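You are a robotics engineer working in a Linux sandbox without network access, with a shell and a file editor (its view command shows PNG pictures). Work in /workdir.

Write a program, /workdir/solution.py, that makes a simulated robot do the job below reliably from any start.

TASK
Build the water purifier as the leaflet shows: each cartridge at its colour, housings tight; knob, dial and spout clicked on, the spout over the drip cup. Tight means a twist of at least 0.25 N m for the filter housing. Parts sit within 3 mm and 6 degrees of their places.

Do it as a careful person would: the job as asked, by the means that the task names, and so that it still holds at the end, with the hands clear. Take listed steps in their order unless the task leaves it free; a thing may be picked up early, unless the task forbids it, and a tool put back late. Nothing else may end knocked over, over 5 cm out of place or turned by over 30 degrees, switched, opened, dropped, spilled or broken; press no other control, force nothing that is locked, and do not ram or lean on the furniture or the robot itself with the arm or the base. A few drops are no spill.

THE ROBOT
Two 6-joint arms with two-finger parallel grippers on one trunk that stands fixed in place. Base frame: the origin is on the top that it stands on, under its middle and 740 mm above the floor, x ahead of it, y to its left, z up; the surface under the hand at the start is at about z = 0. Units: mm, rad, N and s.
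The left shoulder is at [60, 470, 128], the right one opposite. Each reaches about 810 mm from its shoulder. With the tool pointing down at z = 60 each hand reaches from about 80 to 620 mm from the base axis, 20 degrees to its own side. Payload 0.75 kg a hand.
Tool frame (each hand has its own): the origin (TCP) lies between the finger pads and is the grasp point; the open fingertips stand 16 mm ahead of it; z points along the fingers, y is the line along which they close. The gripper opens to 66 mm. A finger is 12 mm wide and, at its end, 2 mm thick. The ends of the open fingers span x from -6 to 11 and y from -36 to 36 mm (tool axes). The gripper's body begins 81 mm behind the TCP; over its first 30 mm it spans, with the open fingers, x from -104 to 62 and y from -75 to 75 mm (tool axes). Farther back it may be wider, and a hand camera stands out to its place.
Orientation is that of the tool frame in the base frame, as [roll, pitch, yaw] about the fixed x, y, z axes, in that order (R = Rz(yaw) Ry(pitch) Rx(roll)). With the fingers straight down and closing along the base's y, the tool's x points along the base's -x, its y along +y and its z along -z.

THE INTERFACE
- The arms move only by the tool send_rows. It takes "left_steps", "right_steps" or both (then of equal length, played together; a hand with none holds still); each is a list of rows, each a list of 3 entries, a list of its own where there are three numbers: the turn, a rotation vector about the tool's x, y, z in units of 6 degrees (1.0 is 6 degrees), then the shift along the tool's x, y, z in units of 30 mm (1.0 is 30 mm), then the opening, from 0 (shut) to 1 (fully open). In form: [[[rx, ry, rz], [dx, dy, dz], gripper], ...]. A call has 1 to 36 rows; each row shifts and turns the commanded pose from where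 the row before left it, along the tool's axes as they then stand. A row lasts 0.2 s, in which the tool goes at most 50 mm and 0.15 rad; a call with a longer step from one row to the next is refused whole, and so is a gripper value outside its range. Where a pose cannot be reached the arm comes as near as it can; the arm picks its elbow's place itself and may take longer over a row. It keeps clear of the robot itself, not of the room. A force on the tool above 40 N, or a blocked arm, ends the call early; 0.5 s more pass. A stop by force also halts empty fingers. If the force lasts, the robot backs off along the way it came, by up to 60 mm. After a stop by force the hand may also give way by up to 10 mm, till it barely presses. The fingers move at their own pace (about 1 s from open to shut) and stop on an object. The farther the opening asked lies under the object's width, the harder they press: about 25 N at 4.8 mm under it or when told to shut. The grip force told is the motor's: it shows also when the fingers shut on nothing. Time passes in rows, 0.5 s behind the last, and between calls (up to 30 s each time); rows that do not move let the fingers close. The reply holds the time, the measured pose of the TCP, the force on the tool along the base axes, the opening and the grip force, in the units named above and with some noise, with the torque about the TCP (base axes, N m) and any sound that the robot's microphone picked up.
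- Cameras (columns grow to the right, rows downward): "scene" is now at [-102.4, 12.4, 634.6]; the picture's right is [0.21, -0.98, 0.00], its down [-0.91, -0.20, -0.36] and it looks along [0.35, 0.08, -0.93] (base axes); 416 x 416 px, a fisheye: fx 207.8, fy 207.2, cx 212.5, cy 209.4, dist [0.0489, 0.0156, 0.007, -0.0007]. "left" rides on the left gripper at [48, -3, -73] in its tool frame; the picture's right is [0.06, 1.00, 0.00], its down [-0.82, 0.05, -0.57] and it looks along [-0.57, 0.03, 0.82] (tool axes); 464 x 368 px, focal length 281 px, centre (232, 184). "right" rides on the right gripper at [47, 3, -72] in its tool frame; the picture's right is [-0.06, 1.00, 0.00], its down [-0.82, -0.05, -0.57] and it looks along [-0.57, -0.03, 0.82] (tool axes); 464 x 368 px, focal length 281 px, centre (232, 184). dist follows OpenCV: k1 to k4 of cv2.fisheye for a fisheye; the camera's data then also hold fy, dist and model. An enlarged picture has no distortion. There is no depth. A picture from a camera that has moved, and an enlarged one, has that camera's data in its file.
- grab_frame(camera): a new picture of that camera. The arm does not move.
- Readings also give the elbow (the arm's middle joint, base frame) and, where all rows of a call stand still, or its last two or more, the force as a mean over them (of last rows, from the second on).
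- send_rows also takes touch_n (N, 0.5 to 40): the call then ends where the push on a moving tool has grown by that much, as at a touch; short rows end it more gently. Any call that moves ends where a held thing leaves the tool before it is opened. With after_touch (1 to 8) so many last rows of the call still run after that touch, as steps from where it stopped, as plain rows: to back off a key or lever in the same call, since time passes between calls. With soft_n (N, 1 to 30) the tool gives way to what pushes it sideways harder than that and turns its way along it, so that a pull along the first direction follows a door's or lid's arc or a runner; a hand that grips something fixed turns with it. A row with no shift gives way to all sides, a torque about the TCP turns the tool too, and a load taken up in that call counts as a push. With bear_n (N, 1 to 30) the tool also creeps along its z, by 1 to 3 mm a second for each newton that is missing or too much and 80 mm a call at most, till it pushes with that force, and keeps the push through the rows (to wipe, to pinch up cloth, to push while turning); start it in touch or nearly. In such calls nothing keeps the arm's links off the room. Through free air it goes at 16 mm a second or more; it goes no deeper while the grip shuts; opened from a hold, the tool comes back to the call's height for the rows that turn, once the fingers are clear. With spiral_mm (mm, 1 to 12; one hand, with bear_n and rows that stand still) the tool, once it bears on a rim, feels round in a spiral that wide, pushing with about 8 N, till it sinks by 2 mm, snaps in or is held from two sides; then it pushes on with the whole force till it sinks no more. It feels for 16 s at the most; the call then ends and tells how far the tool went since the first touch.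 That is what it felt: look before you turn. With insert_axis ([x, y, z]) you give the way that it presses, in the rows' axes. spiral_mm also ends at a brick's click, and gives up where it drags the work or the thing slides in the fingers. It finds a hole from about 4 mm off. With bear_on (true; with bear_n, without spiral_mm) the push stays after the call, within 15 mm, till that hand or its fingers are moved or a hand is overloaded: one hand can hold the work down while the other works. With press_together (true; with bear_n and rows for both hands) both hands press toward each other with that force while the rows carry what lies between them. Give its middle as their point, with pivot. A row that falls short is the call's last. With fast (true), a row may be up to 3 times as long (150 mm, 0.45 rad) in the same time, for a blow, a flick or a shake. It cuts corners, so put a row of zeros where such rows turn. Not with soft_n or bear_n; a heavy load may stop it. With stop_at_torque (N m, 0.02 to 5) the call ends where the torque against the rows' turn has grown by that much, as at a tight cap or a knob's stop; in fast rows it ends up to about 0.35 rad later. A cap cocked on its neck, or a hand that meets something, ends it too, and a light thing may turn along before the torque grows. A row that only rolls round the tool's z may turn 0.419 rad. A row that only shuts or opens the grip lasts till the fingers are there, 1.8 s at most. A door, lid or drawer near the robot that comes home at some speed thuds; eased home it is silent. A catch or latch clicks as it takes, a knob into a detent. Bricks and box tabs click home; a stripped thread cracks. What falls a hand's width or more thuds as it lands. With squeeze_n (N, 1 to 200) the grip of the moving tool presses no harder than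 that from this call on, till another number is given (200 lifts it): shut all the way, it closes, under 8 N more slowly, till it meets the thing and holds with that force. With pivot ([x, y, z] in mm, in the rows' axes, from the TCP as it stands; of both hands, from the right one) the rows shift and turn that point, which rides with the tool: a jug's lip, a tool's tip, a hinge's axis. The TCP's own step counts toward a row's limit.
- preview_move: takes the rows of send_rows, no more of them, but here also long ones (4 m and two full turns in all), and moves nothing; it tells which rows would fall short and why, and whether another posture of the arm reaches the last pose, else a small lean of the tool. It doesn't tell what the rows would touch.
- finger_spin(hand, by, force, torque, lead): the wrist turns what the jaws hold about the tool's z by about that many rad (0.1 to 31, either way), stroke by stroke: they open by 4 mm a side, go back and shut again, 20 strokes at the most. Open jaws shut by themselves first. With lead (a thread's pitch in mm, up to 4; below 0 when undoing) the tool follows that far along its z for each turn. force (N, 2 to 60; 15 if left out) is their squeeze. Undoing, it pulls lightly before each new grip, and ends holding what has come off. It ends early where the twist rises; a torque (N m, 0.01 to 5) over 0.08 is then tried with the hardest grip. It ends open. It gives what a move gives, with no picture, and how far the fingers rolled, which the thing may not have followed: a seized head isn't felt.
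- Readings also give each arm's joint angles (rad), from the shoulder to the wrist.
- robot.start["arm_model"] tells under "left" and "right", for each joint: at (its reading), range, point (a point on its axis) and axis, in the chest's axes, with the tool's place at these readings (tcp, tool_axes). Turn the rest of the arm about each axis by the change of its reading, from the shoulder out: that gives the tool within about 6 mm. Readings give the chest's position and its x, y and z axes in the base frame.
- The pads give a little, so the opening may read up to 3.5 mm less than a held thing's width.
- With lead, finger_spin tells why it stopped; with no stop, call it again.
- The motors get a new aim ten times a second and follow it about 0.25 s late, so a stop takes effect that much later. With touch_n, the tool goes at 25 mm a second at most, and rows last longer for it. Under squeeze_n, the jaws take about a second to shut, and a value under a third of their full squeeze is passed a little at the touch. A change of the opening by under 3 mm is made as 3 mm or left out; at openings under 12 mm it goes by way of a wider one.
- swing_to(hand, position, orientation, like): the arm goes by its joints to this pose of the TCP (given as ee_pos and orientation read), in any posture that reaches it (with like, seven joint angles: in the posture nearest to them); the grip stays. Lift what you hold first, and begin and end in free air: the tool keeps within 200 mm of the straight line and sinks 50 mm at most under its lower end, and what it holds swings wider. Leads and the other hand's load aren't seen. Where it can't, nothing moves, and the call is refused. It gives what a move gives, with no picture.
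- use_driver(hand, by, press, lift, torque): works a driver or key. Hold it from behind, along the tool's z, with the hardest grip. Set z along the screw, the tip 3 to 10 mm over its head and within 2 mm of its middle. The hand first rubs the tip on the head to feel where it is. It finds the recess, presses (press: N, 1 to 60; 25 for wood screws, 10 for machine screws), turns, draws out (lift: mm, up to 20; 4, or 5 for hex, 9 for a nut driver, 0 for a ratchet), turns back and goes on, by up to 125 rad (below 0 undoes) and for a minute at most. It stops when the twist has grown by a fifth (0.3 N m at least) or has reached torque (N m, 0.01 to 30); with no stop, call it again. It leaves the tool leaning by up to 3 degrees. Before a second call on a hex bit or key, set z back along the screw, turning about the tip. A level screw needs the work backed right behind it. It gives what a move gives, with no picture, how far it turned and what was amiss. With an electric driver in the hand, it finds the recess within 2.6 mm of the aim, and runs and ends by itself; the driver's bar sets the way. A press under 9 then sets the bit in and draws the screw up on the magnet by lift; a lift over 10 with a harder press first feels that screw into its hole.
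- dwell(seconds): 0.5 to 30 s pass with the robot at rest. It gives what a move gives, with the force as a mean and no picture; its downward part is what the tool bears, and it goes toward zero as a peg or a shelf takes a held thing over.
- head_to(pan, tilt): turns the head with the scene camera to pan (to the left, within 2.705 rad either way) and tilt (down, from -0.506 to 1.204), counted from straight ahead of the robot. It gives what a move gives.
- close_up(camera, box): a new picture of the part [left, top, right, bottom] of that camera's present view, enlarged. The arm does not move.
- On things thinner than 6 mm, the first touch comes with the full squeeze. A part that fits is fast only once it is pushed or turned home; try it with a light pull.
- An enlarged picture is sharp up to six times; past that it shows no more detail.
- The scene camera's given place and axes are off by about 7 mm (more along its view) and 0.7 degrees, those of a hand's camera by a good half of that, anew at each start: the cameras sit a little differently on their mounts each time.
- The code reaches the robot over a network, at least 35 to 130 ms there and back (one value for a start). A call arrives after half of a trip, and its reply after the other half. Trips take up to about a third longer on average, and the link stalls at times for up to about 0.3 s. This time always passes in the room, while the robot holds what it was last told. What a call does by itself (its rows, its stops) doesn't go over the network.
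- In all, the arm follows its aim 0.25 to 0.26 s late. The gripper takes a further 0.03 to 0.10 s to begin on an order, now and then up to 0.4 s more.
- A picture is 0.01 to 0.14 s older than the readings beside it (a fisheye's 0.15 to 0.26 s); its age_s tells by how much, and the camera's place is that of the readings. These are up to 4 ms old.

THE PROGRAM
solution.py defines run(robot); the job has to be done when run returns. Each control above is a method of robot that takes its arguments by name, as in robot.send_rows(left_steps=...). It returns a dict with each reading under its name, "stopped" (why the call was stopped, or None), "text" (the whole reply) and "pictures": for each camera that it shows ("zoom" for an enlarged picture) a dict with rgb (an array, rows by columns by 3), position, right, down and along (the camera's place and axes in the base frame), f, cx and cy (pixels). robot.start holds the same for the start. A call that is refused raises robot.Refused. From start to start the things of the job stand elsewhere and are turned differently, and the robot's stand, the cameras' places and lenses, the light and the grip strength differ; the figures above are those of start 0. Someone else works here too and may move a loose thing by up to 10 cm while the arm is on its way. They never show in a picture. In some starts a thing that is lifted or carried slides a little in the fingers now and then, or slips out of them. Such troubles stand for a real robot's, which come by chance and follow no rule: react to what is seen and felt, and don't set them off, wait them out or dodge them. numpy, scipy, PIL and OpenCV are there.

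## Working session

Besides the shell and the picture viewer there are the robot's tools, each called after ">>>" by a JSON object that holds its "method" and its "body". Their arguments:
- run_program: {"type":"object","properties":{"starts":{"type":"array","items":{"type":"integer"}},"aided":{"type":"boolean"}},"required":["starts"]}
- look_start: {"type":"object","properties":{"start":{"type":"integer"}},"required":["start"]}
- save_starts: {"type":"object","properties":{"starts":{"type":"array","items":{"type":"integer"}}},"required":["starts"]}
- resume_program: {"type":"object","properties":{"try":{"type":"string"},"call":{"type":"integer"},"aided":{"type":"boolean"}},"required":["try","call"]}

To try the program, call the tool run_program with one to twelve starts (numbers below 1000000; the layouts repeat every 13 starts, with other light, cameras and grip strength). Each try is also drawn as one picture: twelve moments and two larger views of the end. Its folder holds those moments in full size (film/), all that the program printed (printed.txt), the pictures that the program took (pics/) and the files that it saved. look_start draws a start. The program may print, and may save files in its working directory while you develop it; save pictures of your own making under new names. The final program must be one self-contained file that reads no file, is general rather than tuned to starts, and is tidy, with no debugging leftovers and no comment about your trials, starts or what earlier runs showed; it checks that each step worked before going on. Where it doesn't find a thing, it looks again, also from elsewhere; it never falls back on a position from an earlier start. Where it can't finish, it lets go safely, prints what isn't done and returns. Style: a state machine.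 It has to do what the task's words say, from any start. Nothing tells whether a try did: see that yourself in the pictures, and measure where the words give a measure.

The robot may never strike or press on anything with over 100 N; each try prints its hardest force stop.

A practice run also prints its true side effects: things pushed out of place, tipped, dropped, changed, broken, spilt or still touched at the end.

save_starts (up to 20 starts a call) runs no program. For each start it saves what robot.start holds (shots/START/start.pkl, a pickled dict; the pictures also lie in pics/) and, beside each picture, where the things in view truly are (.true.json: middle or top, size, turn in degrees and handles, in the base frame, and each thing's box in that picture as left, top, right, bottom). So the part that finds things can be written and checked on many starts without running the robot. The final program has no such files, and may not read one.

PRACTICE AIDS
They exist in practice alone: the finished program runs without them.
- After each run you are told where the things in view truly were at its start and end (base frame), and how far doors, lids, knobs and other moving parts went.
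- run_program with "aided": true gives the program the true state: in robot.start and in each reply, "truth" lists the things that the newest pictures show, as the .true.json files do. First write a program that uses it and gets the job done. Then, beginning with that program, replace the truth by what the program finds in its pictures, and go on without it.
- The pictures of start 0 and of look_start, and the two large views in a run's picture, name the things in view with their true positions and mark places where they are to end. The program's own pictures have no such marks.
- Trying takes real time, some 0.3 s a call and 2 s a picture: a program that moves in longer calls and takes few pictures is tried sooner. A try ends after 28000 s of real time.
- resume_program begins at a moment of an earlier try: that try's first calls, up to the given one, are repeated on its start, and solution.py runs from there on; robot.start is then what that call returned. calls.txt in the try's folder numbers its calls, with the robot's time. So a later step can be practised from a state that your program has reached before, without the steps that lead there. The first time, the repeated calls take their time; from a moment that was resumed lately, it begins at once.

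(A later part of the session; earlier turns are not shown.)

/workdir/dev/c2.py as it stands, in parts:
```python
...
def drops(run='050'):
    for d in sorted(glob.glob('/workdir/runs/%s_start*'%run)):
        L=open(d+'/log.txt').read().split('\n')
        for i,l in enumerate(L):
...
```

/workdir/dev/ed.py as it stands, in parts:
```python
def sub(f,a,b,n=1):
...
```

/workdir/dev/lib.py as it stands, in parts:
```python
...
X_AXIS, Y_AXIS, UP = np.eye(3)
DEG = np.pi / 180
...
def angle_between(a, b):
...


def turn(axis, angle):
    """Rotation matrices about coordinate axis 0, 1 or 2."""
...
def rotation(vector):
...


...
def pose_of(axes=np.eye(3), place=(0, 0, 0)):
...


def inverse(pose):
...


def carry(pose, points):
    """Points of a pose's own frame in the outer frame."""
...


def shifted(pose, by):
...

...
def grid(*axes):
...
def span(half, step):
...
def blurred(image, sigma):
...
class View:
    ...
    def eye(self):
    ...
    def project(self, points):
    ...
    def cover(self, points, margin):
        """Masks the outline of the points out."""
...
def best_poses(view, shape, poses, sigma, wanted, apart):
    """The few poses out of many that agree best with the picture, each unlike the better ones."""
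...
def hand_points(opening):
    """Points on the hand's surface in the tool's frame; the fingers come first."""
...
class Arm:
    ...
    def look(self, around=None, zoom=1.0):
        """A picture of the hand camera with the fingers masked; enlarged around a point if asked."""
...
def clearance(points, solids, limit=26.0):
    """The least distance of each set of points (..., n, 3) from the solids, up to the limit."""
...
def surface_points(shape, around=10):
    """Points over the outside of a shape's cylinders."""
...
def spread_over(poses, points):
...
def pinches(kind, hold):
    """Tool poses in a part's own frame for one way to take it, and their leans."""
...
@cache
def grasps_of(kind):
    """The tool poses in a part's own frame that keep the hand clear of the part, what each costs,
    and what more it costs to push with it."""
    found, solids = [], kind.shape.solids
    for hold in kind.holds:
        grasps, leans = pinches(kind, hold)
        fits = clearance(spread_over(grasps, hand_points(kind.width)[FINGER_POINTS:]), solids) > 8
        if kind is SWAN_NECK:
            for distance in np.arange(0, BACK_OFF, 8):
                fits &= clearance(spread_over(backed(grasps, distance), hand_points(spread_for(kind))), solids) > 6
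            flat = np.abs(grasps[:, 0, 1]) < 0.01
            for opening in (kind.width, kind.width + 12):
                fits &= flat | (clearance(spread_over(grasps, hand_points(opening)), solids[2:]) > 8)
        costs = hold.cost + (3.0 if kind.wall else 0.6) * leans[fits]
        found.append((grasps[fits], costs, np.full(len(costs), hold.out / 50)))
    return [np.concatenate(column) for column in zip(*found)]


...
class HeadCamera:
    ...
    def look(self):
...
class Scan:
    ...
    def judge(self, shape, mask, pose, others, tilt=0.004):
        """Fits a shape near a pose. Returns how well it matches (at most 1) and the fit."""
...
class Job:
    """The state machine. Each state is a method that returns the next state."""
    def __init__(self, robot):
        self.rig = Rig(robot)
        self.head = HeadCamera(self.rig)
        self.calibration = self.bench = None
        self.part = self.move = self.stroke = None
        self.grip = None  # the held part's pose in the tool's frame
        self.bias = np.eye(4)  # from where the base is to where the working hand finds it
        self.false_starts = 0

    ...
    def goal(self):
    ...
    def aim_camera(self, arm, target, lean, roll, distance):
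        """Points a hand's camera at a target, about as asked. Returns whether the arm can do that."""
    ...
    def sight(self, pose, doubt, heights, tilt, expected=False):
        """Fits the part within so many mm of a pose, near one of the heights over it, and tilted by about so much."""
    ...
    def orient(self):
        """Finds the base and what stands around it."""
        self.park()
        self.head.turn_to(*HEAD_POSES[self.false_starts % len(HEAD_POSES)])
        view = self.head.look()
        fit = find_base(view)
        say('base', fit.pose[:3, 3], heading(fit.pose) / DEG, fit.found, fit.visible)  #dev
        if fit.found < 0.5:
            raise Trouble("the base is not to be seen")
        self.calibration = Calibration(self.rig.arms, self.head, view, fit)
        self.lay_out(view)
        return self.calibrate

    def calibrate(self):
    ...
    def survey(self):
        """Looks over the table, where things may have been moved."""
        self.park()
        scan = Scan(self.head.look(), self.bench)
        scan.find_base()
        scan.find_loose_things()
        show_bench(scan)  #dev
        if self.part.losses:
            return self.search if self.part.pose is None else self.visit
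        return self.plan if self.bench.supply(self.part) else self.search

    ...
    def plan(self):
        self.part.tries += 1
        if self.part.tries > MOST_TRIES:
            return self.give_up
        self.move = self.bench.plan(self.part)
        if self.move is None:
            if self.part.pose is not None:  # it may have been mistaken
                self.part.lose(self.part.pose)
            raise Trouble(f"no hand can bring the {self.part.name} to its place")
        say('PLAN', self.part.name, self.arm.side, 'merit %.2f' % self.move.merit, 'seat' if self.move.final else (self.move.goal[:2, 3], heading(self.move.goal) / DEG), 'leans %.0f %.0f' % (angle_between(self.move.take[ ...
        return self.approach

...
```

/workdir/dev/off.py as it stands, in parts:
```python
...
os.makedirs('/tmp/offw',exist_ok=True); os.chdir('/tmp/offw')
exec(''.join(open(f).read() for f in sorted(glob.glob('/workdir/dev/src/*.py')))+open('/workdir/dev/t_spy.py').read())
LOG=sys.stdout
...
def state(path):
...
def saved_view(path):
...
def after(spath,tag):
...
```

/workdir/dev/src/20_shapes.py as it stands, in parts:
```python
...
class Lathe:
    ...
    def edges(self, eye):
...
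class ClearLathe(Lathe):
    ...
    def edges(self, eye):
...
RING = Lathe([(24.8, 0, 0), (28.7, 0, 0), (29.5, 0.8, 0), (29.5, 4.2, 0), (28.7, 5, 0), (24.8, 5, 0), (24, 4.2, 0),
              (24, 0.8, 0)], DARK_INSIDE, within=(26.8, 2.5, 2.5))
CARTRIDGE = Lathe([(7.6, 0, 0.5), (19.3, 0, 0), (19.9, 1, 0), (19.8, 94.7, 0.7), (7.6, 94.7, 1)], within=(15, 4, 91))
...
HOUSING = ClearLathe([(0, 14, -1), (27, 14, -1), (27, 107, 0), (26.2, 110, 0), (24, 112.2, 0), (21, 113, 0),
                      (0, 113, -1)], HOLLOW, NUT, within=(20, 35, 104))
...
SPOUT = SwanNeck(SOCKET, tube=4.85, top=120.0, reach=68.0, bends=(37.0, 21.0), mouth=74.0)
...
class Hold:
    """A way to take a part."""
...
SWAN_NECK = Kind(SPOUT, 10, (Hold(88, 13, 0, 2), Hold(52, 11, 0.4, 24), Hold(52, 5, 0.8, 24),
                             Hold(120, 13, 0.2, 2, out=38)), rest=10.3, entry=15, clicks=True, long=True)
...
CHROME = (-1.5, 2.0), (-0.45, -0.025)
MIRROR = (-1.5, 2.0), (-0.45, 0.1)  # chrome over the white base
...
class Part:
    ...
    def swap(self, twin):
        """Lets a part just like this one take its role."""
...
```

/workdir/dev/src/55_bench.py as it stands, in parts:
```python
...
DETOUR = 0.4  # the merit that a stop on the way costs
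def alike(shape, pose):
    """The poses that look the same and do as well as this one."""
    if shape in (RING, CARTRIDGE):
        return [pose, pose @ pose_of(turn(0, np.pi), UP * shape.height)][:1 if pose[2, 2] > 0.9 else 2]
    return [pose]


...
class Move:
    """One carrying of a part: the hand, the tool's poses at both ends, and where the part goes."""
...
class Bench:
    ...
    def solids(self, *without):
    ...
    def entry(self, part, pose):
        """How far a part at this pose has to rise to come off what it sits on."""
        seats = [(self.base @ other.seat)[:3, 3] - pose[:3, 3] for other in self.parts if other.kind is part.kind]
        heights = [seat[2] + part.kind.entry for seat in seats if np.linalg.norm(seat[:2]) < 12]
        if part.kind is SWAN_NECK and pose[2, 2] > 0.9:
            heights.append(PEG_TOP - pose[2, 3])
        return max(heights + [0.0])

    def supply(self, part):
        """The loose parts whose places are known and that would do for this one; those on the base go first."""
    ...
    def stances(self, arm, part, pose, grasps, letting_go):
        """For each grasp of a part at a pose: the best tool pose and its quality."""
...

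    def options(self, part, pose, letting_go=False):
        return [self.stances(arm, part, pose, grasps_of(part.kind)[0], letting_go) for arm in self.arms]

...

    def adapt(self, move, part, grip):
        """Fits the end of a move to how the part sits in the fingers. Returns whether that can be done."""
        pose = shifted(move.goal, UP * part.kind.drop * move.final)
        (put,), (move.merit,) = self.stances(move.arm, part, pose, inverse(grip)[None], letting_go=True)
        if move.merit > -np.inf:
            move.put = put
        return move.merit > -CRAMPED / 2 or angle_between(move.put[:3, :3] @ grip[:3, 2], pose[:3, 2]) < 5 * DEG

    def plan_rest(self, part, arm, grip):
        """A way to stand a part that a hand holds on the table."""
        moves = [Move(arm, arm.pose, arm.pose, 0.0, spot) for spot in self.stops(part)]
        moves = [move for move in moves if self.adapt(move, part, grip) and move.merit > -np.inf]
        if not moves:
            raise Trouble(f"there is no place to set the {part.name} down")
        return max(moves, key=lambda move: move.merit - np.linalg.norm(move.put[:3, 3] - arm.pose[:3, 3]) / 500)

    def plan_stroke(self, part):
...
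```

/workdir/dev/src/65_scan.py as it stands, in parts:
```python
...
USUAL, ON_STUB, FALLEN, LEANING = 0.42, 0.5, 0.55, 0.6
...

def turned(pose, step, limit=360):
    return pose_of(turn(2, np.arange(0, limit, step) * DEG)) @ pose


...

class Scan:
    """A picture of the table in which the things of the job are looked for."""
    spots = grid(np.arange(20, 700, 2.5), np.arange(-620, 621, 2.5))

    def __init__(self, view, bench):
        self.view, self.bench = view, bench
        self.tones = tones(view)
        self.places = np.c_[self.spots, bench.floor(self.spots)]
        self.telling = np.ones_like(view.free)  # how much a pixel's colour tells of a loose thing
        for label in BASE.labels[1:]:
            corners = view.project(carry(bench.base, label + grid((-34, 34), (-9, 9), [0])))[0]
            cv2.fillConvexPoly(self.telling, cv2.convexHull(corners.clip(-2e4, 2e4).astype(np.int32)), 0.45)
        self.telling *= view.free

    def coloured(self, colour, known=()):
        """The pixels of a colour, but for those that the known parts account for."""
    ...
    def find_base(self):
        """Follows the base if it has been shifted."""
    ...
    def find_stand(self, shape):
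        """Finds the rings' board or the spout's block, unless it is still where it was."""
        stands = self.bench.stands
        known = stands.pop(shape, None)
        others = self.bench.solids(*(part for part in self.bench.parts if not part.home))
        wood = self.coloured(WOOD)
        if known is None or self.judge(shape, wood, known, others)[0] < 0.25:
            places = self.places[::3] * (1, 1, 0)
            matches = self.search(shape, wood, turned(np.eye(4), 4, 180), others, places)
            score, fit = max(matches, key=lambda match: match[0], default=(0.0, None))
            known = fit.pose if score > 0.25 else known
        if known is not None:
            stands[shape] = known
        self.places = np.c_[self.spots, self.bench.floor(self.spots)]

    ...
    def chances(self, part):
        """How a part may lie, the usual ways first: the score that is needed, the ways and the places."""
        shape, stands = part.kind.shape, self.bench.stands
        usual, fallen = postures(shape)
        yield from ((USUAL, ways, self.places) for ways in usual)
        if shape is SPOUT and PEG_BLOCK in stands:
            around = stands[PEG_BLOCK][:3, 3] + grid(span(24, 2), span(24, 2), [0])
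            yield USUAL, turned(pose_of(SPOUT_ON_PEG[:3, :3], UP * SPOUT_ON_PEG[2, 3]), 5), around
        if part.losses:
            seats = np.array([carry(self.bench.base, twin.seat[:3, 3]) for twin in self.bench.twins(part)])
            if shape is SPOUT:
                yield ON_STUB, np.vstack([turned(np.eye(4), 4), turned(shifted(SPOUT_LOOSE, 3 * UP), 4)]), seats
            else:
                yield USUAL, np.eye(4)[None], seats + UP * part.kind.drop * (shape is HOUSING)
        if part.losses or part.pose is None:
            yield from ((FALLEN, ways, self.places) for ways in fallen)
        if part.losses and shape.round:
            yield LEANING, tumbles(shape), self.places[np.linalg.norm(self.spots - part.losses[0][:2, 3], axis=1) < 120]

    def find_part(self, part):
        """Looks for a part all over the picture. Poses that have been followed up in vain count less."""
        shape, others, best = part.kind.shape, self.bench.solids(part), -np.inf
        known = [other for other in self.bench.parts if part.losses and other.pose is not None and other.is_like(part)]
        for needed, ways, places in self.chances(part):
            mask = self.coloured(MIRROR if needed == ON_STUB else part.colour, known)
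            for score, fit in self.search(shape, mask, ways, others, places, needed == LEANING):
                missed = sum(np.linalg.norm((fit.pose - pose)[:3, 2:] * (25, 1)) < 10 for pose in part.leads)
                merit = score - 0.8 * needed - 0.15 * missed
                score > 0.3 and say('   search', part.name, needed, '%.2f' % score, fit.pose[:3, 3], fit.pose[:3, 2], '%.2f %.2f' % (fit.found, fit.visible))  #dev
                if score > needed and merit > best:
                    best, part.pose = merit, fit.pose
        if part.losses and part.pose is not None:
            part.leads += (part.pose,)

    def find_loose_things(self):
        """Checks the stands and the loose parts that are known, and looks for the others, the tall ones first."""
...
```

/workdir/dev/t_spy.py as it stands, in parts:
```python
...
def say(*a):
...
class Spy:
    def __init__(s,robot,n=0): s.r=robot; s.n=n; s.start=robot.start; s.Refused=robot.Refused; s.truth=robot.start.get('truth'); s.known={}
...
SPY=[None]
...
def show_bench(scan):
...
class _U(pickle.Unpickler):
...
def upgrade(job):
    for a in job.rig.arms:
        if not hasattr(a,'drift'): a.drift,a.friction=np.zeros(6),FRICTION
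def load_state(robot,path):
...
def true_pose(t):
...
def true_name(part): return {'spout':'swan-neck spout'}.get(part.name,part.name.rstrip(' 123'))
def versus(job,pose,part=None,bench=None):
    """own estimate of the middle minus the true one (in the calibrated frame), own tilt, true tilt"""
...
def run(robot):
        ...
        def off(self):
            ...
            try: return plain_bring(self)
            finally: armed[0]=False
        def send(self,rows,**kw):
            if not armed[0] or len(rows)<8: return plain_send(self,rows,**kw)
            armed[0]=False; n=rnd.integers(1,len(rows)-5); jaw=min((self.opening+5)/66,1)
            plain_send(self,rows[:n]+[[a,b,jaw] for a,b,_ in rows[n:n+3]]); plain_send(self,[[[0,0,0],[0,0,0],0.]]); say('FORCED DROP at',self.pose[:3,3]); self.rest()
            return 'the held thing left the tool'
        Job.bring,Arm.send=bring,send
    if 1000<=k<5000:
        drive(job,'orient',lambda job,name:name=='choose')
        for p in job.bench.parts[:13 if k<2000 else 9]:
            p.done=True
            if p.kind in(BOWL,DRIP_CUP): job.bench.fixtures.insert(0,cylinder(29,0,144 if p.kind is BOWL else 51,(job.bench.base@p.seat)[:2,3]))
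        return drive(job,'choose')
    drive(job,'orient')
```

View /tmp/a.png

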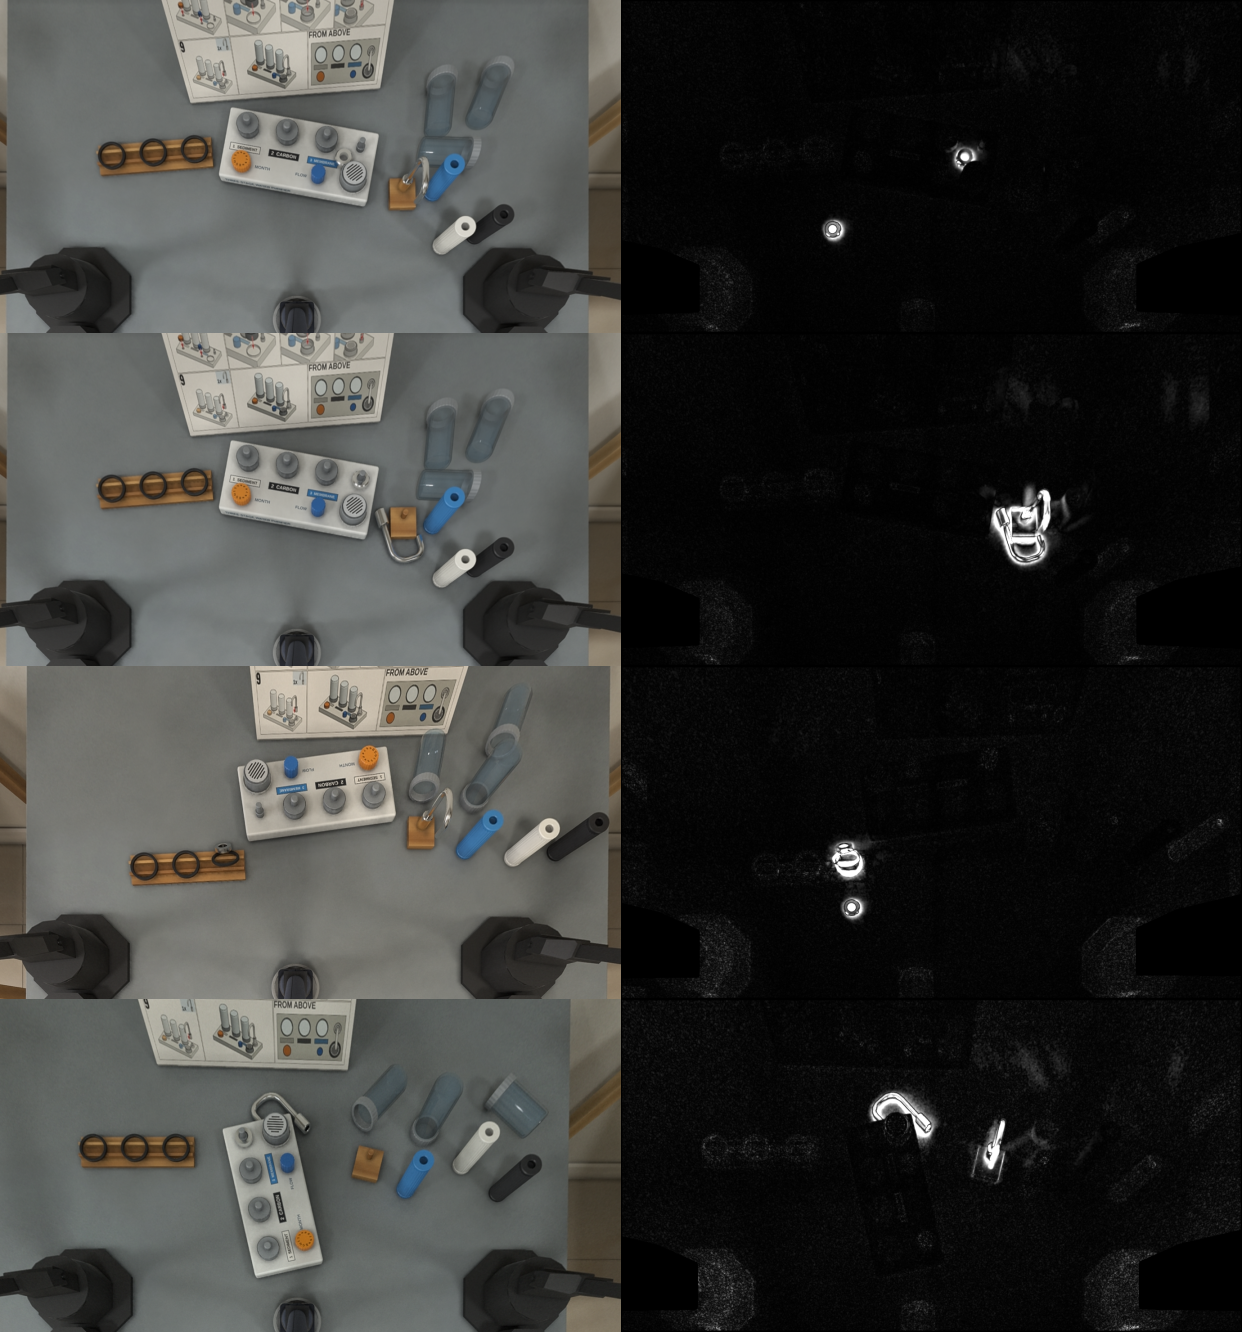

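```bash
cd /workdir/dev; cp -r src src_v8; cat > e.py <<'EOF'
from ed import sub
# --- grasps
sub(50,'''@cache
def grasps_of(kind):
    """The tool poses in a part's own frame that keep the hand clear of the part, what each costs,
    and what more it costs to push with it."""
''','''def flipped(shape):
    """The step that turns a round shape end over end where it stands."""
    return pose_of(turn(0, np.pi), UP * shape.height)


@cache
def grasps_of(kind, awkward=False):
    """The tool poses in a part's own frame that keep the hand clear of the part, what each costs, and what more
    it costs to push with it. Where it lies awkwardly, a round part may also be taken across or by its other end."""
''')
sub(50,'''    return [np.concatenate(column) for column in zip(*found)]
''','''    if awkward and kind.shape.round and not kind.wall:
        grasps, leans = pinches(kind, Hold(kind.shape.height / 2, 4))
        across = grasps[leans > 50 * DEG]
        grasps = np.concatenate([across, flipped(kind.shape) @ np.concatenate([across, found[-1][0]])])
        grasps = grasps[clearance(spread_over(grasps, hand_points(kind.width)), solids) > -0.7]
        found.append((grasps, np.ones(len(grasps)), np.ones(len(grasps))))
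    return [np.concatenate(column) for column in zip(*found)]
''')
sub(55,'''        return [pose, pose @ pose_of(turn(0, np.pi), UP * shape.height)][:1 if pose[2, 2] > 0.9 else 2]
    return [pose]
''','''        return [pose, pose @ flipped(shape)][:1 if pose[2, 2] > 0.9 else 2]
    return [pose]


def turned(poses, step):
    """The poses turned round the origin in steps of so many degrees."""
    return (pose_of(turn(2, np.arange(0, 360, step) * DEG))[:, None] @ poses).reshape(-1, 4, 4)


def lying(shape):
    """The ways in which a shape lies on its side on a level top, with its middle over the origin."""
    if shape is SPOUT:
        axes, height = turn(1, 3 * DEG) @ turn(0, np.array([-90, 90]) * DEG) @ turn(1, -np.pi / 2), 7.5
    else:
        axes, height = turn(1, np.pi / 2)[None], shape.radius - 0.5
    return pose_of(axes, UP * height - axes @ shape.centre)
''')
sub(55,'''        seats = [(self.base @ other.seat)[:3, 3] - pose[:3, 3] for other in self.parts if other.kind is part.kind]
''','''        foot = pose[:3, 3] + UP * min(pose[2, 2], 0) * part.kind.shape.height
        seats = [(self.base @ other.seat)[:3, 3] - foot for other in self.parts if other.kind is part.kind]
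''')
s=open('/workdir/dev/src/55_bench.py').read()
a,b=s.index('    def options(self'),s.index('    def adapt(self')
s=s[:a]+'''    def options(self, part, pose, grasps, letting_go=False):
        return [self.stances(arm, part, pose, grasps, letting_go) for arm in self.arms]

    def best_move(self, takes, puts, costs):
        moves = []
        for arm, (take, a), (put, b) in zip(self.arms, takes, puts):
            merit = np.minimum(a, b) + 0.2 * np.maximum(a, b) - costs
            i = merit.argmax()
            moves.append(Move(arm, take[i], put[i], merit[i]))
        return max(moves, key=lambda move: move.merit)

    def free_spots(self, part, radius, count):
        """Places on the table with room for so wide a thing."""
        spots = grid(np.arange(190, 520, 20.0), np.arange(-460, 461, 20.0), [0])
        room = clearance(spots[:, None] + np.outer((5, 60), UP), self.solids(part), 110) - radius
        chosen = []
        for i in np.argsort(np.abs(spots[:, 1]) / 8 - room):
            if room[i] > 22 and all(np.linalg.norm(spots[i] - other) > 75 for other in chosen):
                chosen.append(spots[i])
        return chosen[:count]

    def stops(self, part, awkward):
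        """Where a part can wait for a change of hand or of grasp; on its side, too, if things are awkward.
        The spout cannot stand, but it can swivel loosely on its stub."""
        shape = part.kind.shape
        if shape is SPOUT:
            stops = [self.base @ part.seat @ pose_of(turn(2, angle * DEG), 3 * UP) for angle in range(-45, 226, 15)]
        else:
            stops = [pose_of(place=spot) for spot in self.free_spots(part, shape.radius, 14)]
        if awkward and shape is not RING:
            stops += [shifted(way, spot) for spot in self.free_spots(part, shape.size / 2, 8 if shape.round else 5)
                      for way in turned(lying(shape), 45 if shape.round else 60)]
        return stops

    def best_way(self, part, awkward):
        """The first move of the best way to a part's seat: the way's merit, the move, and which twin it takes
        from what pose. A part goes straight there if a hand can do that well."""
        kind, seat = part.kind, self.base @ part.seat
        grasps, costs, push_costs = grasps_of(kind, awkward)
        sources = [(other, pose, self.options(other, pose, grasps))
                   for other in self.supply(part) for pose in alike(kind.shape, other.pose)]
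        puts = [[(tools, quality - push_costs)
                 for tools, quality in self.options(part, shifted(seat, UP * kind.drop), grasps, True)]]
        goals, onward = [seat], np.array([np.inf])
        if max(self.best_move(takes, puts[0], costs).merit for _, _, takes in sources) < 0.8:
            goals += self.stops(part, awkward)
            puts += [self.options(part, stop, grasps) for stop in goals[1:]]
            merits = np.array([[self.best_move(a, b, costs).merit for b in puts] for a in puts[1:]])
            onward = np.r_[np.inf, np.full(len(merits), -np.inf)]
            for _ in range(3 * bool(len(merits))):
                onward[1:] = (np.minimum(merits, onward) - DETOUR * (np.arange(len(goals)) > 0)).max(1)
        ways = []
        for (other, pose, takes), (i, there) in product(sources, enumerate(puts)):
            move = self.best_move(takes, there, costs)
            move.goal, move.final = goals[i], i == 0
            merit = min(move.merit, onward[i]) - DETOUR * (i > 0)
            ways.append((merit + 0.01 * move.merit + 0.01 * min(onward[i], 3), move, other, pose))
        return max(ways, key=lambda way: way[0])

    def plan(self, part):
        """The next carrying of a part, or None if there is no way."""
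        way = self.best_way(part, False)
        if way[0] < -1:
            way = max(way, self.best_way(part, True), key=lambda way: way[0])
        merit, move, other, pose = way
        if merit == -np.inf:
            return None
        part.swap(other)
        part.pose = pose
        return move

'''+s[b:]
open('/workdir/dev/src/55_bench.py','w').write(s)
sub(55,'''        """A way to stand a part that a hand holds on the table."""
        moves = [Move(arm, arm.pose, arm.pose, 0.0, spot) for spot in self.stops(part)]
''','''        """A way to set down a part that a hand holds, upright if it can."""
        moves = [Move(arm, arm.pose, arm.pose, 0.0, stop) for stop in self.stops(part, True)]
''')
sub(55,'''        return max(moves, key=lambda move: move.merit - np.linalg.norm(move.put[:3, 3] - arm.pose[:3, 3]) / 500)
''','''        return max(moves, key=lambda move: move.merit + 2.5 * move.goal[2, 2]
                   - np.linalg.norm(move.put[:3, 3] - arm.pose[:3, 3]) / 500)
''')
# --- scan
s=open('/workdir/dev/src/65_scan.py').read()
a,b=s.index('def turned('),s.index('class Scan')
s=s[:a]+'''def changes(view, before):
    """Where a picture differs from an earlier one from the same place, or where that one showed nothing."""
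    step = np.log(blurred(view.rgb, 1.0).clip(4) / blurred(before.rgb, 1.0).clip(4))
    step = np.abs(step - np.median(step[::5, ::5], axis=(0, 1))).max(2)
    return cv2.dilate(((blurred(step, 1.5) > 0.07) | (before.free < 1)).astype(np.float32), np.ones((5, 5)))


def postures(shape):
    """The ways in which a shape rests on a level top over the origin: as it is laid out, and after a fall."""
    if shape is SPOUT:
        return [], [turned(lying(shape), 6)]
    upright, inverted, sideways = np.eye(4)[None], flipped(shape)[None], turned(lying(shape), 7.5)
    return {RING: ([upright], []), CARTRIDGE: ([upright], [sideways[:24]]),
            HOUSING: ([sideways, upright], [inverted])}.get(shape, ([upright], [inverted, sideways]))


def tumbles(shape):
    """The ways in which a shape may lean on something, a little over the origin."""
    if shape is SPOUT:
        tilts = rotation(np.c_[grid((-0.2, 0, 0.2), (-0.3, 0, 0.3)), np.zeros(9)])
        axes = turned(pose_of(tilts[:, None] @ lying(shape)[:, :3, :3]).reshape(-1, 4, 4), 9)[:, :3, :3]
    else:
        count = int(shape.size ** 2 / 11)
        slopes = np.arccos(np.linspace(0.99, {RING: 0.3, CARTRIDGE: 0}.get(shape, -0.9), count))
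        axes = turn(2, np.arange(count) * 2.4) @ turn(1, slopes)
    return pose_of(axes, UP * 15 - axes @ shape.centre)


'''+s[b:]
open('/workdir/dev/src/65_scan.py','w').write(s)
sub(65,'''    def __init__(self, view, bench):
        self.view, self.bench = view, bench
''','''    def __init__(self, view, bench, before=None):
        self.view, self.bench = view, bench
        self.changed = None if before is None else changes(view, before)
''')
sub(65,"turned(np.eye(4), 4, 180)","turned(np.eye(4), 4)[:45]")
sub(65,'''        if part.losses and shape.round:
            yield LEANING, tumbles(shape), self.places[np.linalg.norm(self.spots - part.losses[0][:2, 3], axis=1) < 120]
''','''        if part.losses:
            near = np.linalg.norm(self.spots - part.losses[0][:2, 3], axis=1) < (120 if self.changed is None else 400)
            yield LEANING, tumbles(shape), self.places[near][::1 if shape.round else 3]
''')
sub(65,'''            mask = self.coloured(MIRROR if needed == ON_STUB else part.colour, known)
''','''            moved = part.losses and self.changed is not None
            mask = self.coloured(MIRROR if part.colour is CHROME and (moved or needed == ON_STUB) else part.colour, known)
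            if moved:
                mask *= self.changed
''')
sub(80,'''        scan = Scan(self.head.look(), self.bench)
        scan.find_base()
        scan.find_loose_things()
        show_bench(scan)  #dev
        if self.part.losses:
            return self.search if self.part.pose is None else self.visit
''','''        view = self.head.look()
        scan = Scan(view, self.bench, self.last_survey if self.part.losses else None)
        scan.find_base()
        scan.find_loose_things()
        show_bench(scan)  #dev
        if self.part.losses:
            return self.search if self.part.pose is None else self.visit
        self.last_survey = view
''')
sub(80,'''        self.calibration = self.bench = None
''','''        self.calibration = self.bench = None
        self.last_survey = None  # the head's picture from before a part went missing
''')
sub(80,'''        say('PLAN',''','''        if self.last_survey:
            self.last_survey.cover(carry(self.part.pose, surface_points(self.kind.shape)), 4)
        say('PLAN',''')
EOF
python3 e.py
python3 - <<'EOF'
s=open('/workdir/dev/t_spy.py').read()
s=s.replace("""    if 1000<=k<5000:
""","""    if 6000<=k<7000:
        plain_bring=Job.bring; plain_plan=Job.plan; stage={}
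        def plan(self):
            n=self.part.name
            if self.kind.shape.round and stage.get(n,0) in(0,2):
                if stage.get(n,0)==2:
                    for lean,roll,d in((0,0,150),(.6,1,200),(.5,-2,170)):
                        if self.aim_camera(self.arm,self.part.pose[:3,3],lean,roll,d): self.sight(self.part.pose,8,[0],.02)
                if stage.get(n,0)==0 or k<6500: self.part.pose=self.part.pose@flipped(self.kind.shape)
                else: self.part.fallen=True
                stage[n]=stage.get(n,0)+1; say('PRETEND',n,stage[n])
            return plain_plan(self)
        def bring(self):
            if stage.get(self.part.name)==1 and self.move.goal[2,2]>.9:
                stage[self.part.name]=2; self.move=self.bench.plan_rest(self.part,self.arm,self.grip)
            return plain_bring(self)
        Job.plan,Job.bring=plan,bring
    if 1000<=k<5000 or 6000<=k<7000:
""")
s=s.replace("""    for a in job.rig.arms:
        if not hasattr(a,'drift')""","""    if not hasattr(job,'last_survey'): job.last_survey=None
    for a in job.rig.arms:
        if not hasattr(a,'drift')""")
open('/workdir/dev/t_spy.py','w').write(s)
EOF
python3 build.py t_spy.py && python3 undef.py
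cat > c3.py <<'EOF'
from c2 import *
import time
for sb,sa in list(drops(sys.argv[1]))[int(sys.argv[2])::int(sys.argv[3])]:
    job=state(sa); v0=saved_view(after(sb,'bench')); v1=saved_view(after(sa,'bench'))
    t=time.time(); scan=Scan(v1,job.bench,v0); scan.find_base(); scan.find_loose_things(); p=job.part
    t1=time.time(); out=[sa[-26:-11],p.name,'%.0fs'%(t1-t)]
    if p.pose is None: out+=['NOT FOUND']
    else:
        out+=[versus(job,p.pose)]
        m=job.bench.plan(p); out+=['%.0fs'%(time.time()-t1)]
        out+=['NO WAY'] if m is None else [m.arm.side,'%.1f'%m.merit,'seat' if m.final else (m.goal[:3,3].round(),m.goal[:3,2].round(1)),'leans %.0f %.0f' % (angle_between(m.take[:3, 2], -UP) / DEG, angle_between(m.put[:3, 2], -UP) / DEG)]
    print(*out,flush=True)
EOF
(timeout 550 python3 c3.py 050 0 2 > /tmp/o1 2>&1 &) ; timeout 550 python3 c3.py 050 1 2 > /tmp/o2 2>&1; sleep 15; sort /tmp/o1 /tmp/o2
```

```text
unused ['io', 'load_state', 'run', 'sys']
start4000/s0080 month dial 3s [  1.    0.5  -0.    0.  180. ] 0s right 1.2 seat leans 16 16
start4001/s0080 month dial 3s [ -1.5   2.2  12.8 112.7 180. ] 14s right 1.0 (array([ 250., -347.,   19.]), array([0., 1., 0.])) leans 28 5
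start4002/s0084 month dial 3s [ 2.  -0.8 -0.   0.   0. ] 0s left 1.3 seat leans 24 24
start4002/s0172 flow knob 3s [ 2.1 -0.1  0.1 90.  90. ] 13s left -5.1 seat leans 45 48
start4002/s0253 drip cup 9s [ 1.7  0.8 -0.1  0.1  0. ] 0s right 1.6 seat leans 8 8
start4002/s0321 drip grille 3s [ 0.6  0.1 -0.6  0.   0. ] 19s right -3.5 seat leans 24 24
start4002/s0381 spout collar 3s [ 1.6  0.3 -0.   0.   0. ] 13s right -3.0 seat leans 24 24
start4002/s0439 spout 5s [-7.3  3.8 13.1 88.3 94. ] 1s right 0.2 seat leans 24 65
start4003/s0081 month dial 3s [-3.9  1.8  0.1  0.   0. ] 0s right 1.9 seat leans 16 16
start4003/s0173 flow knob 3s [-2.2  1.2 -0.   0.   0. ] 0s left 1.5 seat leans 31 31
start4003/s0311 drip cup 3s [-0.5  0.7  0.   0.1  0. ] 0s left 2.0 seat leans 16 16
start4003/s0354 drip grille 3s [ 1.2  0.9 -0.6  0.   0. ] 0s left 2.2 seat leans 0 0
start4003/s0415 spout collar 3s NOT FOUND
start4004/s0082 month dial 2s [-21.6  -2.6  26.3  79.1  90. ] 13s left 0.8 (array([365., 185.,  19.]), array([ 0.7, -0.7,  0. ])) leans 18 15
start4005/s0074 month dial 2s [ 0.4 -0.3 -0.8 90.  90. ] 0s right 1.4 seat leans 53 37
start4006/s0085 month dial 3s [ 2.8 -1.5 -0.   0.   0. ] 1s right 0.8 seat leans 16 16
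start4006/s0162 flow knob 2s [ 0.1  0.9  2.7 91.9 90. ] 13s right -3.7 (array([ 437., -133.,   14.]), array([-0.7, -0.7,  0. ])) leans 3 5
start4007/s0075 month dial 3s [ -2.7   2.1  12.3 111.1   0. ] 13s right 0.9 (array([ 185., -295.,   19.]), array([ 0.7, -0.7,  0. ])) leans 17 5
start4007/s0165 flow knob 3s [1.7 1.1 0.1 0.1 0. ] 0s right 1.9 seat leans 16 16
start4007/s0259 drip cup 4s [-13.3   2.6  14.8 128.2   0. ] 13s right 0.6 (array([479., -40.,  26.]), array([1., 0., 0.])) leans 12 47
start4007/s0367 drip grille 2s [-7.5  1.2 16.  90.   7. ] 18s left -5.0 seat leans 45 48
start4007/s0477 spout collar 3s [ -6.3  -0.6  12.6  82.9 180. ] 0s left 1.1 seat leans 35 48
start4007/s0604 spout 7s [ 5.5  2.6 -2.2 87.3 94. ] 4s left -5.3 (array([388., 113.,  39.]), array([0., 0., 1.])) leans 34 56
```

```bash
cd /workdir/dev; cat > c4.py <<'EOF'
from c2 import *
import off
want=sys.argv[2:]; tiles=[]
for sb,sa in drops(sys.argv[1]):
    if not any(w in sa for w in want): continue
    job=state(sa); v0=saved_view(after(sb,'bench')); v1=saved_view(after(sa,'bench'))
    rec=[]; off.say=lambda *a: rec.append(a) if a[0]=='   search' and a[1]==job.part.name else 0
    scan=Scan(v1,job.bench,v0); scan.find_base(); scan.find_loose_things(); p=job.part
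    best={}
    for a in rec: best[(a[2],round(a[5][2]))]=max(best.get((a[2],round(a[5][2])),('',)),(a[3],a[4].round().tolist(),a[6]))
    t=[t for t in SPY[0].truth if t['name']==true_name(p)][0]; fix=job.bench.base@inverse(true_pose(SPY[0].known['base'])); c=carry(fix,t['centre'])
    print(sa[-26:-11],p.name,c.round(),t['tilt'],best)
    u=v1.project(c)[0].astype(int); H=90 if p.kind is SWAN_NECK else 50; S=200/H
    im=cv2.resize(cv2.getRectSubPix(v1.rgb,(2*H,2*H),tuple(u.astype(float)-.5)),None,fx=S,fy=S,interpolation=cv2.INTER_CUBIC).clip(0,255).astype('u1')
    m=scan.coloured(MIRROR if p.colour is CHROME else p.colour)*scan.changed
    m=cv2.resize(cv2.getRectSubPix(m.astype('f4'),(2*H,2*H),tuple(u.astype(float)-.5)),im.shape[1::-1])
    if p.pose is not None:
        e=p.kind.shape.edges(carry(inverse(p.pose),v1.eye))
        for a in v1.project(carry(p.pose,e[:,:3]))[0]: cv2.circle(im,tuple(((a-u+H)*S).astype(int).tolist()),1,(255,0,0),-1)
    tiles.append(np.vstack([im[...,::-1],np.repeat((m*255).astype('u1')[...,None],3,2)]))
cv2.imwrite('/tmp/a.png',cv2.resize(np.hstack(tiles),None,fx=.7,fy=.7,interpolation=cv2.INTER_AREA))
EOF
python3 c4.py 050 4001/s0080 4002/s0439 4003/s0415 4004/s0082 4007/s0075 4007/s0259 4007/s0367 4007/s0477
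```

```text
start4001/s0080 month dial [175. -65.   7.] 180 {(0.42, 1): ('0.81', [177.0, -64.0, 0.0], '0.81 1.00'), (0.55, -1): ('0.87', [176.0, -64.0, 14.0], '0.87 1.00'), (0.55, 0): ('0.46', [168.0, -62.0, 19.0], '0.46 1.00'), (0.6, -1): ('0.94', [167.0, -64.0, 23.0], '0.94 1.00'), (0.6, 1): ('0.87', [177.0, -63.0, 6.0], '0.87 1.00'), (0.6, 0): ('1.00', [167.0, -62.0, 23.0], '1.00 1.00')}
start4002/s0439 spout [ 265. -228.    9.] 94 {(0.55, 0): ('0.50', [283.0, -158.0, 4.0], '0.50 0.91'), (0.6, 0): ('0.70', [308.0, -176.0, 23.0], '0.70 1.00')}
start4003/s0415 spout collar [307. 160.  14.] 142 {(0.42, 1): ('0.36', [307.0, 161.0, 0.0], '0.44 0.63'), (0.55, -1): ('0.44', [306.0, 160.0, 10.0], '0.48 0.60'), (0.55, 0): ('0.43', [289.0, 150.0, 31.0], '0.43 0.93'), (0.6, -1): ('0.54', [308.0, 156.0, 19.0], '0.54 1.00'), (0.6, 0): ('0.48', [289.0, 153.0, 22.0], '0.48 0.83'), (0.6, 1): ('0.39', [284.0, 158.0, 25.0], '0.43 0.88')}
start4004/s0082 month dial [457.  -5.  20.] 90 {(0.42, 1): ('0.45', [467.0, -7.0, 0.0], '0.72 0.40'), (0.55, -1): ('0.52', [466.0, -7.0, 14.0], '0.88 0.36'), (0.55, 0): ('0.64', [451.0, -8.0, 19.0], '0.98 0.38'), (0.6, 0): ('0.70', [429.0, -8.0, 45.0], '0.82 0.52'), (0.6, -1): ('0.57', [448.0, -6.0, 39.0], '0.82 0.50'), (0.6, 1): ('0.53', [447.0, -8.0, 23.0], '0.82 0.40')}
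start4007/s0075 month dial [ 168. -107.    7.] 0 {(0.42, 1): ('0.81', [168.0, -106.0, -0.0], '0.81 1.00'), (0.55, -1): ('0.85', [168.0, -106.0, 14.0], '0.85 1.00'), (0.55, 0): ('0.46', [162.0, -103.0, 19.0], '0.46 1.00'), (0.6, -1): ('0.86', [163.0, -104.0, 20.0], '0.86 1.00'), (0.6, 1): ('0.87', [168.0, -107.0, 3.0], '0.87 1.00'), (0.6, 0): ('0.98', [159.0, -103.0, 22.0], '0.98 1.00')}
start4007/s0259 drip cup [ 525. -119.   11.] 0 {(0.42, 1): ('0.65', [528.0, -117.0, -0.0], '0.76 1.00'), (0.55, -1): ('0.65', [525.0, -117.0, 22.0], '0.68 1.00'), (0.55, 0): ('0.69', [497.0, -111.0, 26.0], '0.73 1.00'), (0.6, -1): ('0.81', [503.0, -117.0, 33.0], '0.81 1.00'), (0.6, 0): ('0.72', [503.0, -107.0, 32.0], '0.72 1.00')}
start4007/s0367 drip grille [353.  68.  33.] 7 {(0.42, 1): ('0.53', [355.0, 69.0, 26.0], '0.81 0.30'), (0.55, -1): ('0.44', [357.0, 70.0, 35.0], '1.00 0.14'), (0.55, 0): ('0.65', [341.0, 69.0, 49.0], '0.77 0.50')}
start4007/s0477 spout collar [460. 193.   5.] 180 {(0.42, 1): ('0.62', [462.0, 195.0, 0.0], '0.62 1.00'), (0.55, -1): ('0.71', [460.0, 194.0, 10.0], '0.71 1.00'), (0.55, 0): ('0.63', [452.0, 192.0, 17.0], '0.63 1.00'), (0.6, 0): ('0.80', [449.0, 190.0, 17.0], '0.80 1.00'), (0.6, 1): ('0.63', [461.0, 195.0, 1.0], '0.63 1.00'), (0.6, -1): ('0.66', [451.0, 191.0, 19.0], '0.66 1.00')}
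```

View /tmp/a.png

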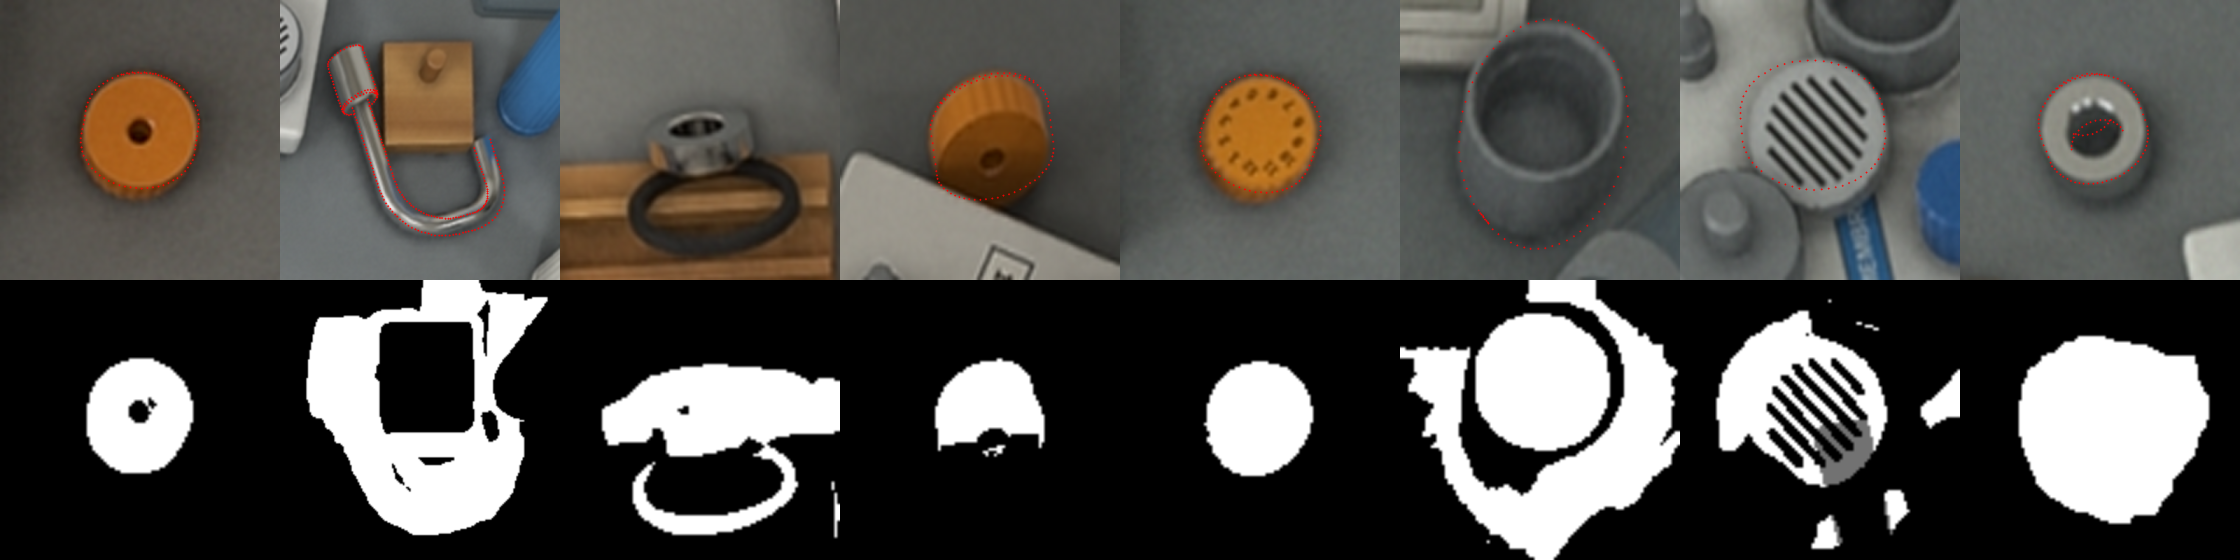

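```bash
cd /workdir/dev; cat > c5.py <<'EOF'
from c2 import *
import off
sb,sa=[x for x in drops('050') if sys.argv[1] in x[1]][0]
job=state(sa); v0=saved_view(after(sb,'bench')); v1=saved_view(after(sa,'bench'))
scan=Scan(v1,job.bench,v0); p=job.part
t=[t for t in SPY[0].truth if t['name']==true_name(p)][0]; print(t); fix=job.bench.base@inverse(true_pose(SPY[0].known['base'])); c=carry(fix,t['centre'])
ways=turned(lying(SPOUT),4); poses=shifted(ways[:,None],c*(1,1,0)+grid(span(16,2),span(16,2),[0])).reshape(-1,4,4).astype('f4')
others=job.bench.solids(p); mask=scan.coloured(MIRROR)*scan.changed; items=[]
for g in best_poses(v1,SPOUT,poses,2,3,6):
    for tilt in(.004,.05):
        s,f=scan.judge(SPOUT,mask,g,others,tilt); print(tilt,round(s,2),f.found,f.visible,f.pose[:3,3],f.pose[:3,0],f.pose[:3,2]); items.append(f.pose)
u=v1.project(c)[0].astype(int); H=90;S=4; tiles=[]
for P in items[:2]:
    im=cv2.resize(cv2.getRectSubPix(v1.rgb,(2*H,2*H),tuple(u.astype(float)-.5)),None,fx=S,fy=S,interpolation=cv2.INTER_CUBIC).clip(0,255).astype('u1')
    e=SPOUT.edges(carry(inverse(P),v1.eye))
    for a in v1.project(carry(P,e[:,:3]))[0]: cv2.circle(im,tuple(((a-u+H)*S).astype(int).tolist()),1,(255,0,0),-1)
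    tiles.append(im[...,::-1])
cv2.imwrite('/tmp/a.png',np.hstack(tiles))
EOF
python3 c5.py 4002/s0439
```

```text
{'name': 'swan-neck spout', 'centre': [264.0, -228.0, 9.0], 'size': [22.0, 84.0, 125.0], 'yaw': -162.0, 'tilt': 94, 'foot_top_z': [-6.0, 24.0]}
0.004 0.68 0.6793775112164006 0.9645669291377952 [ 321.02 -182.95    3.63] [ 0.26 -0.97 -0.  ] [-0.97 -0.26  0.05]
0.05 0.73 0.7296287721228967 0.9114173228385827 [ 321.4  -181.71    4.18] [ 0.35 -0.94 -0.  ] [-0.93 -0.35 -0.12]
0.004 0.52 0.5237298253272575 0.9646365422436148 [ 314.46 -174.49    4.35] [ 0.35 -0.94 -0.  ] [-0.93 -0.35  0.05]
0.05 0.54 0.5367132972029598 0.944990176821218 [ 314.07 -174.54    4.31] [ 0.43 -0.9  -0.02] [-0.9  -0.43 -0.08]
0.004 0.68 0.6796867479929228 0.9645669291377952 [ 321.   -182.92    3.62] [ 0.26 -0.97 -0.  ] [-0.96 -0.26  0.05]
0.05 0.73 0.7297559907282892 0.9117647058862745 [ 321.39 -181.69    4.19] [ 0.35 -0.94 -0.  ] [-0.93 -0.35 -0.12]
```

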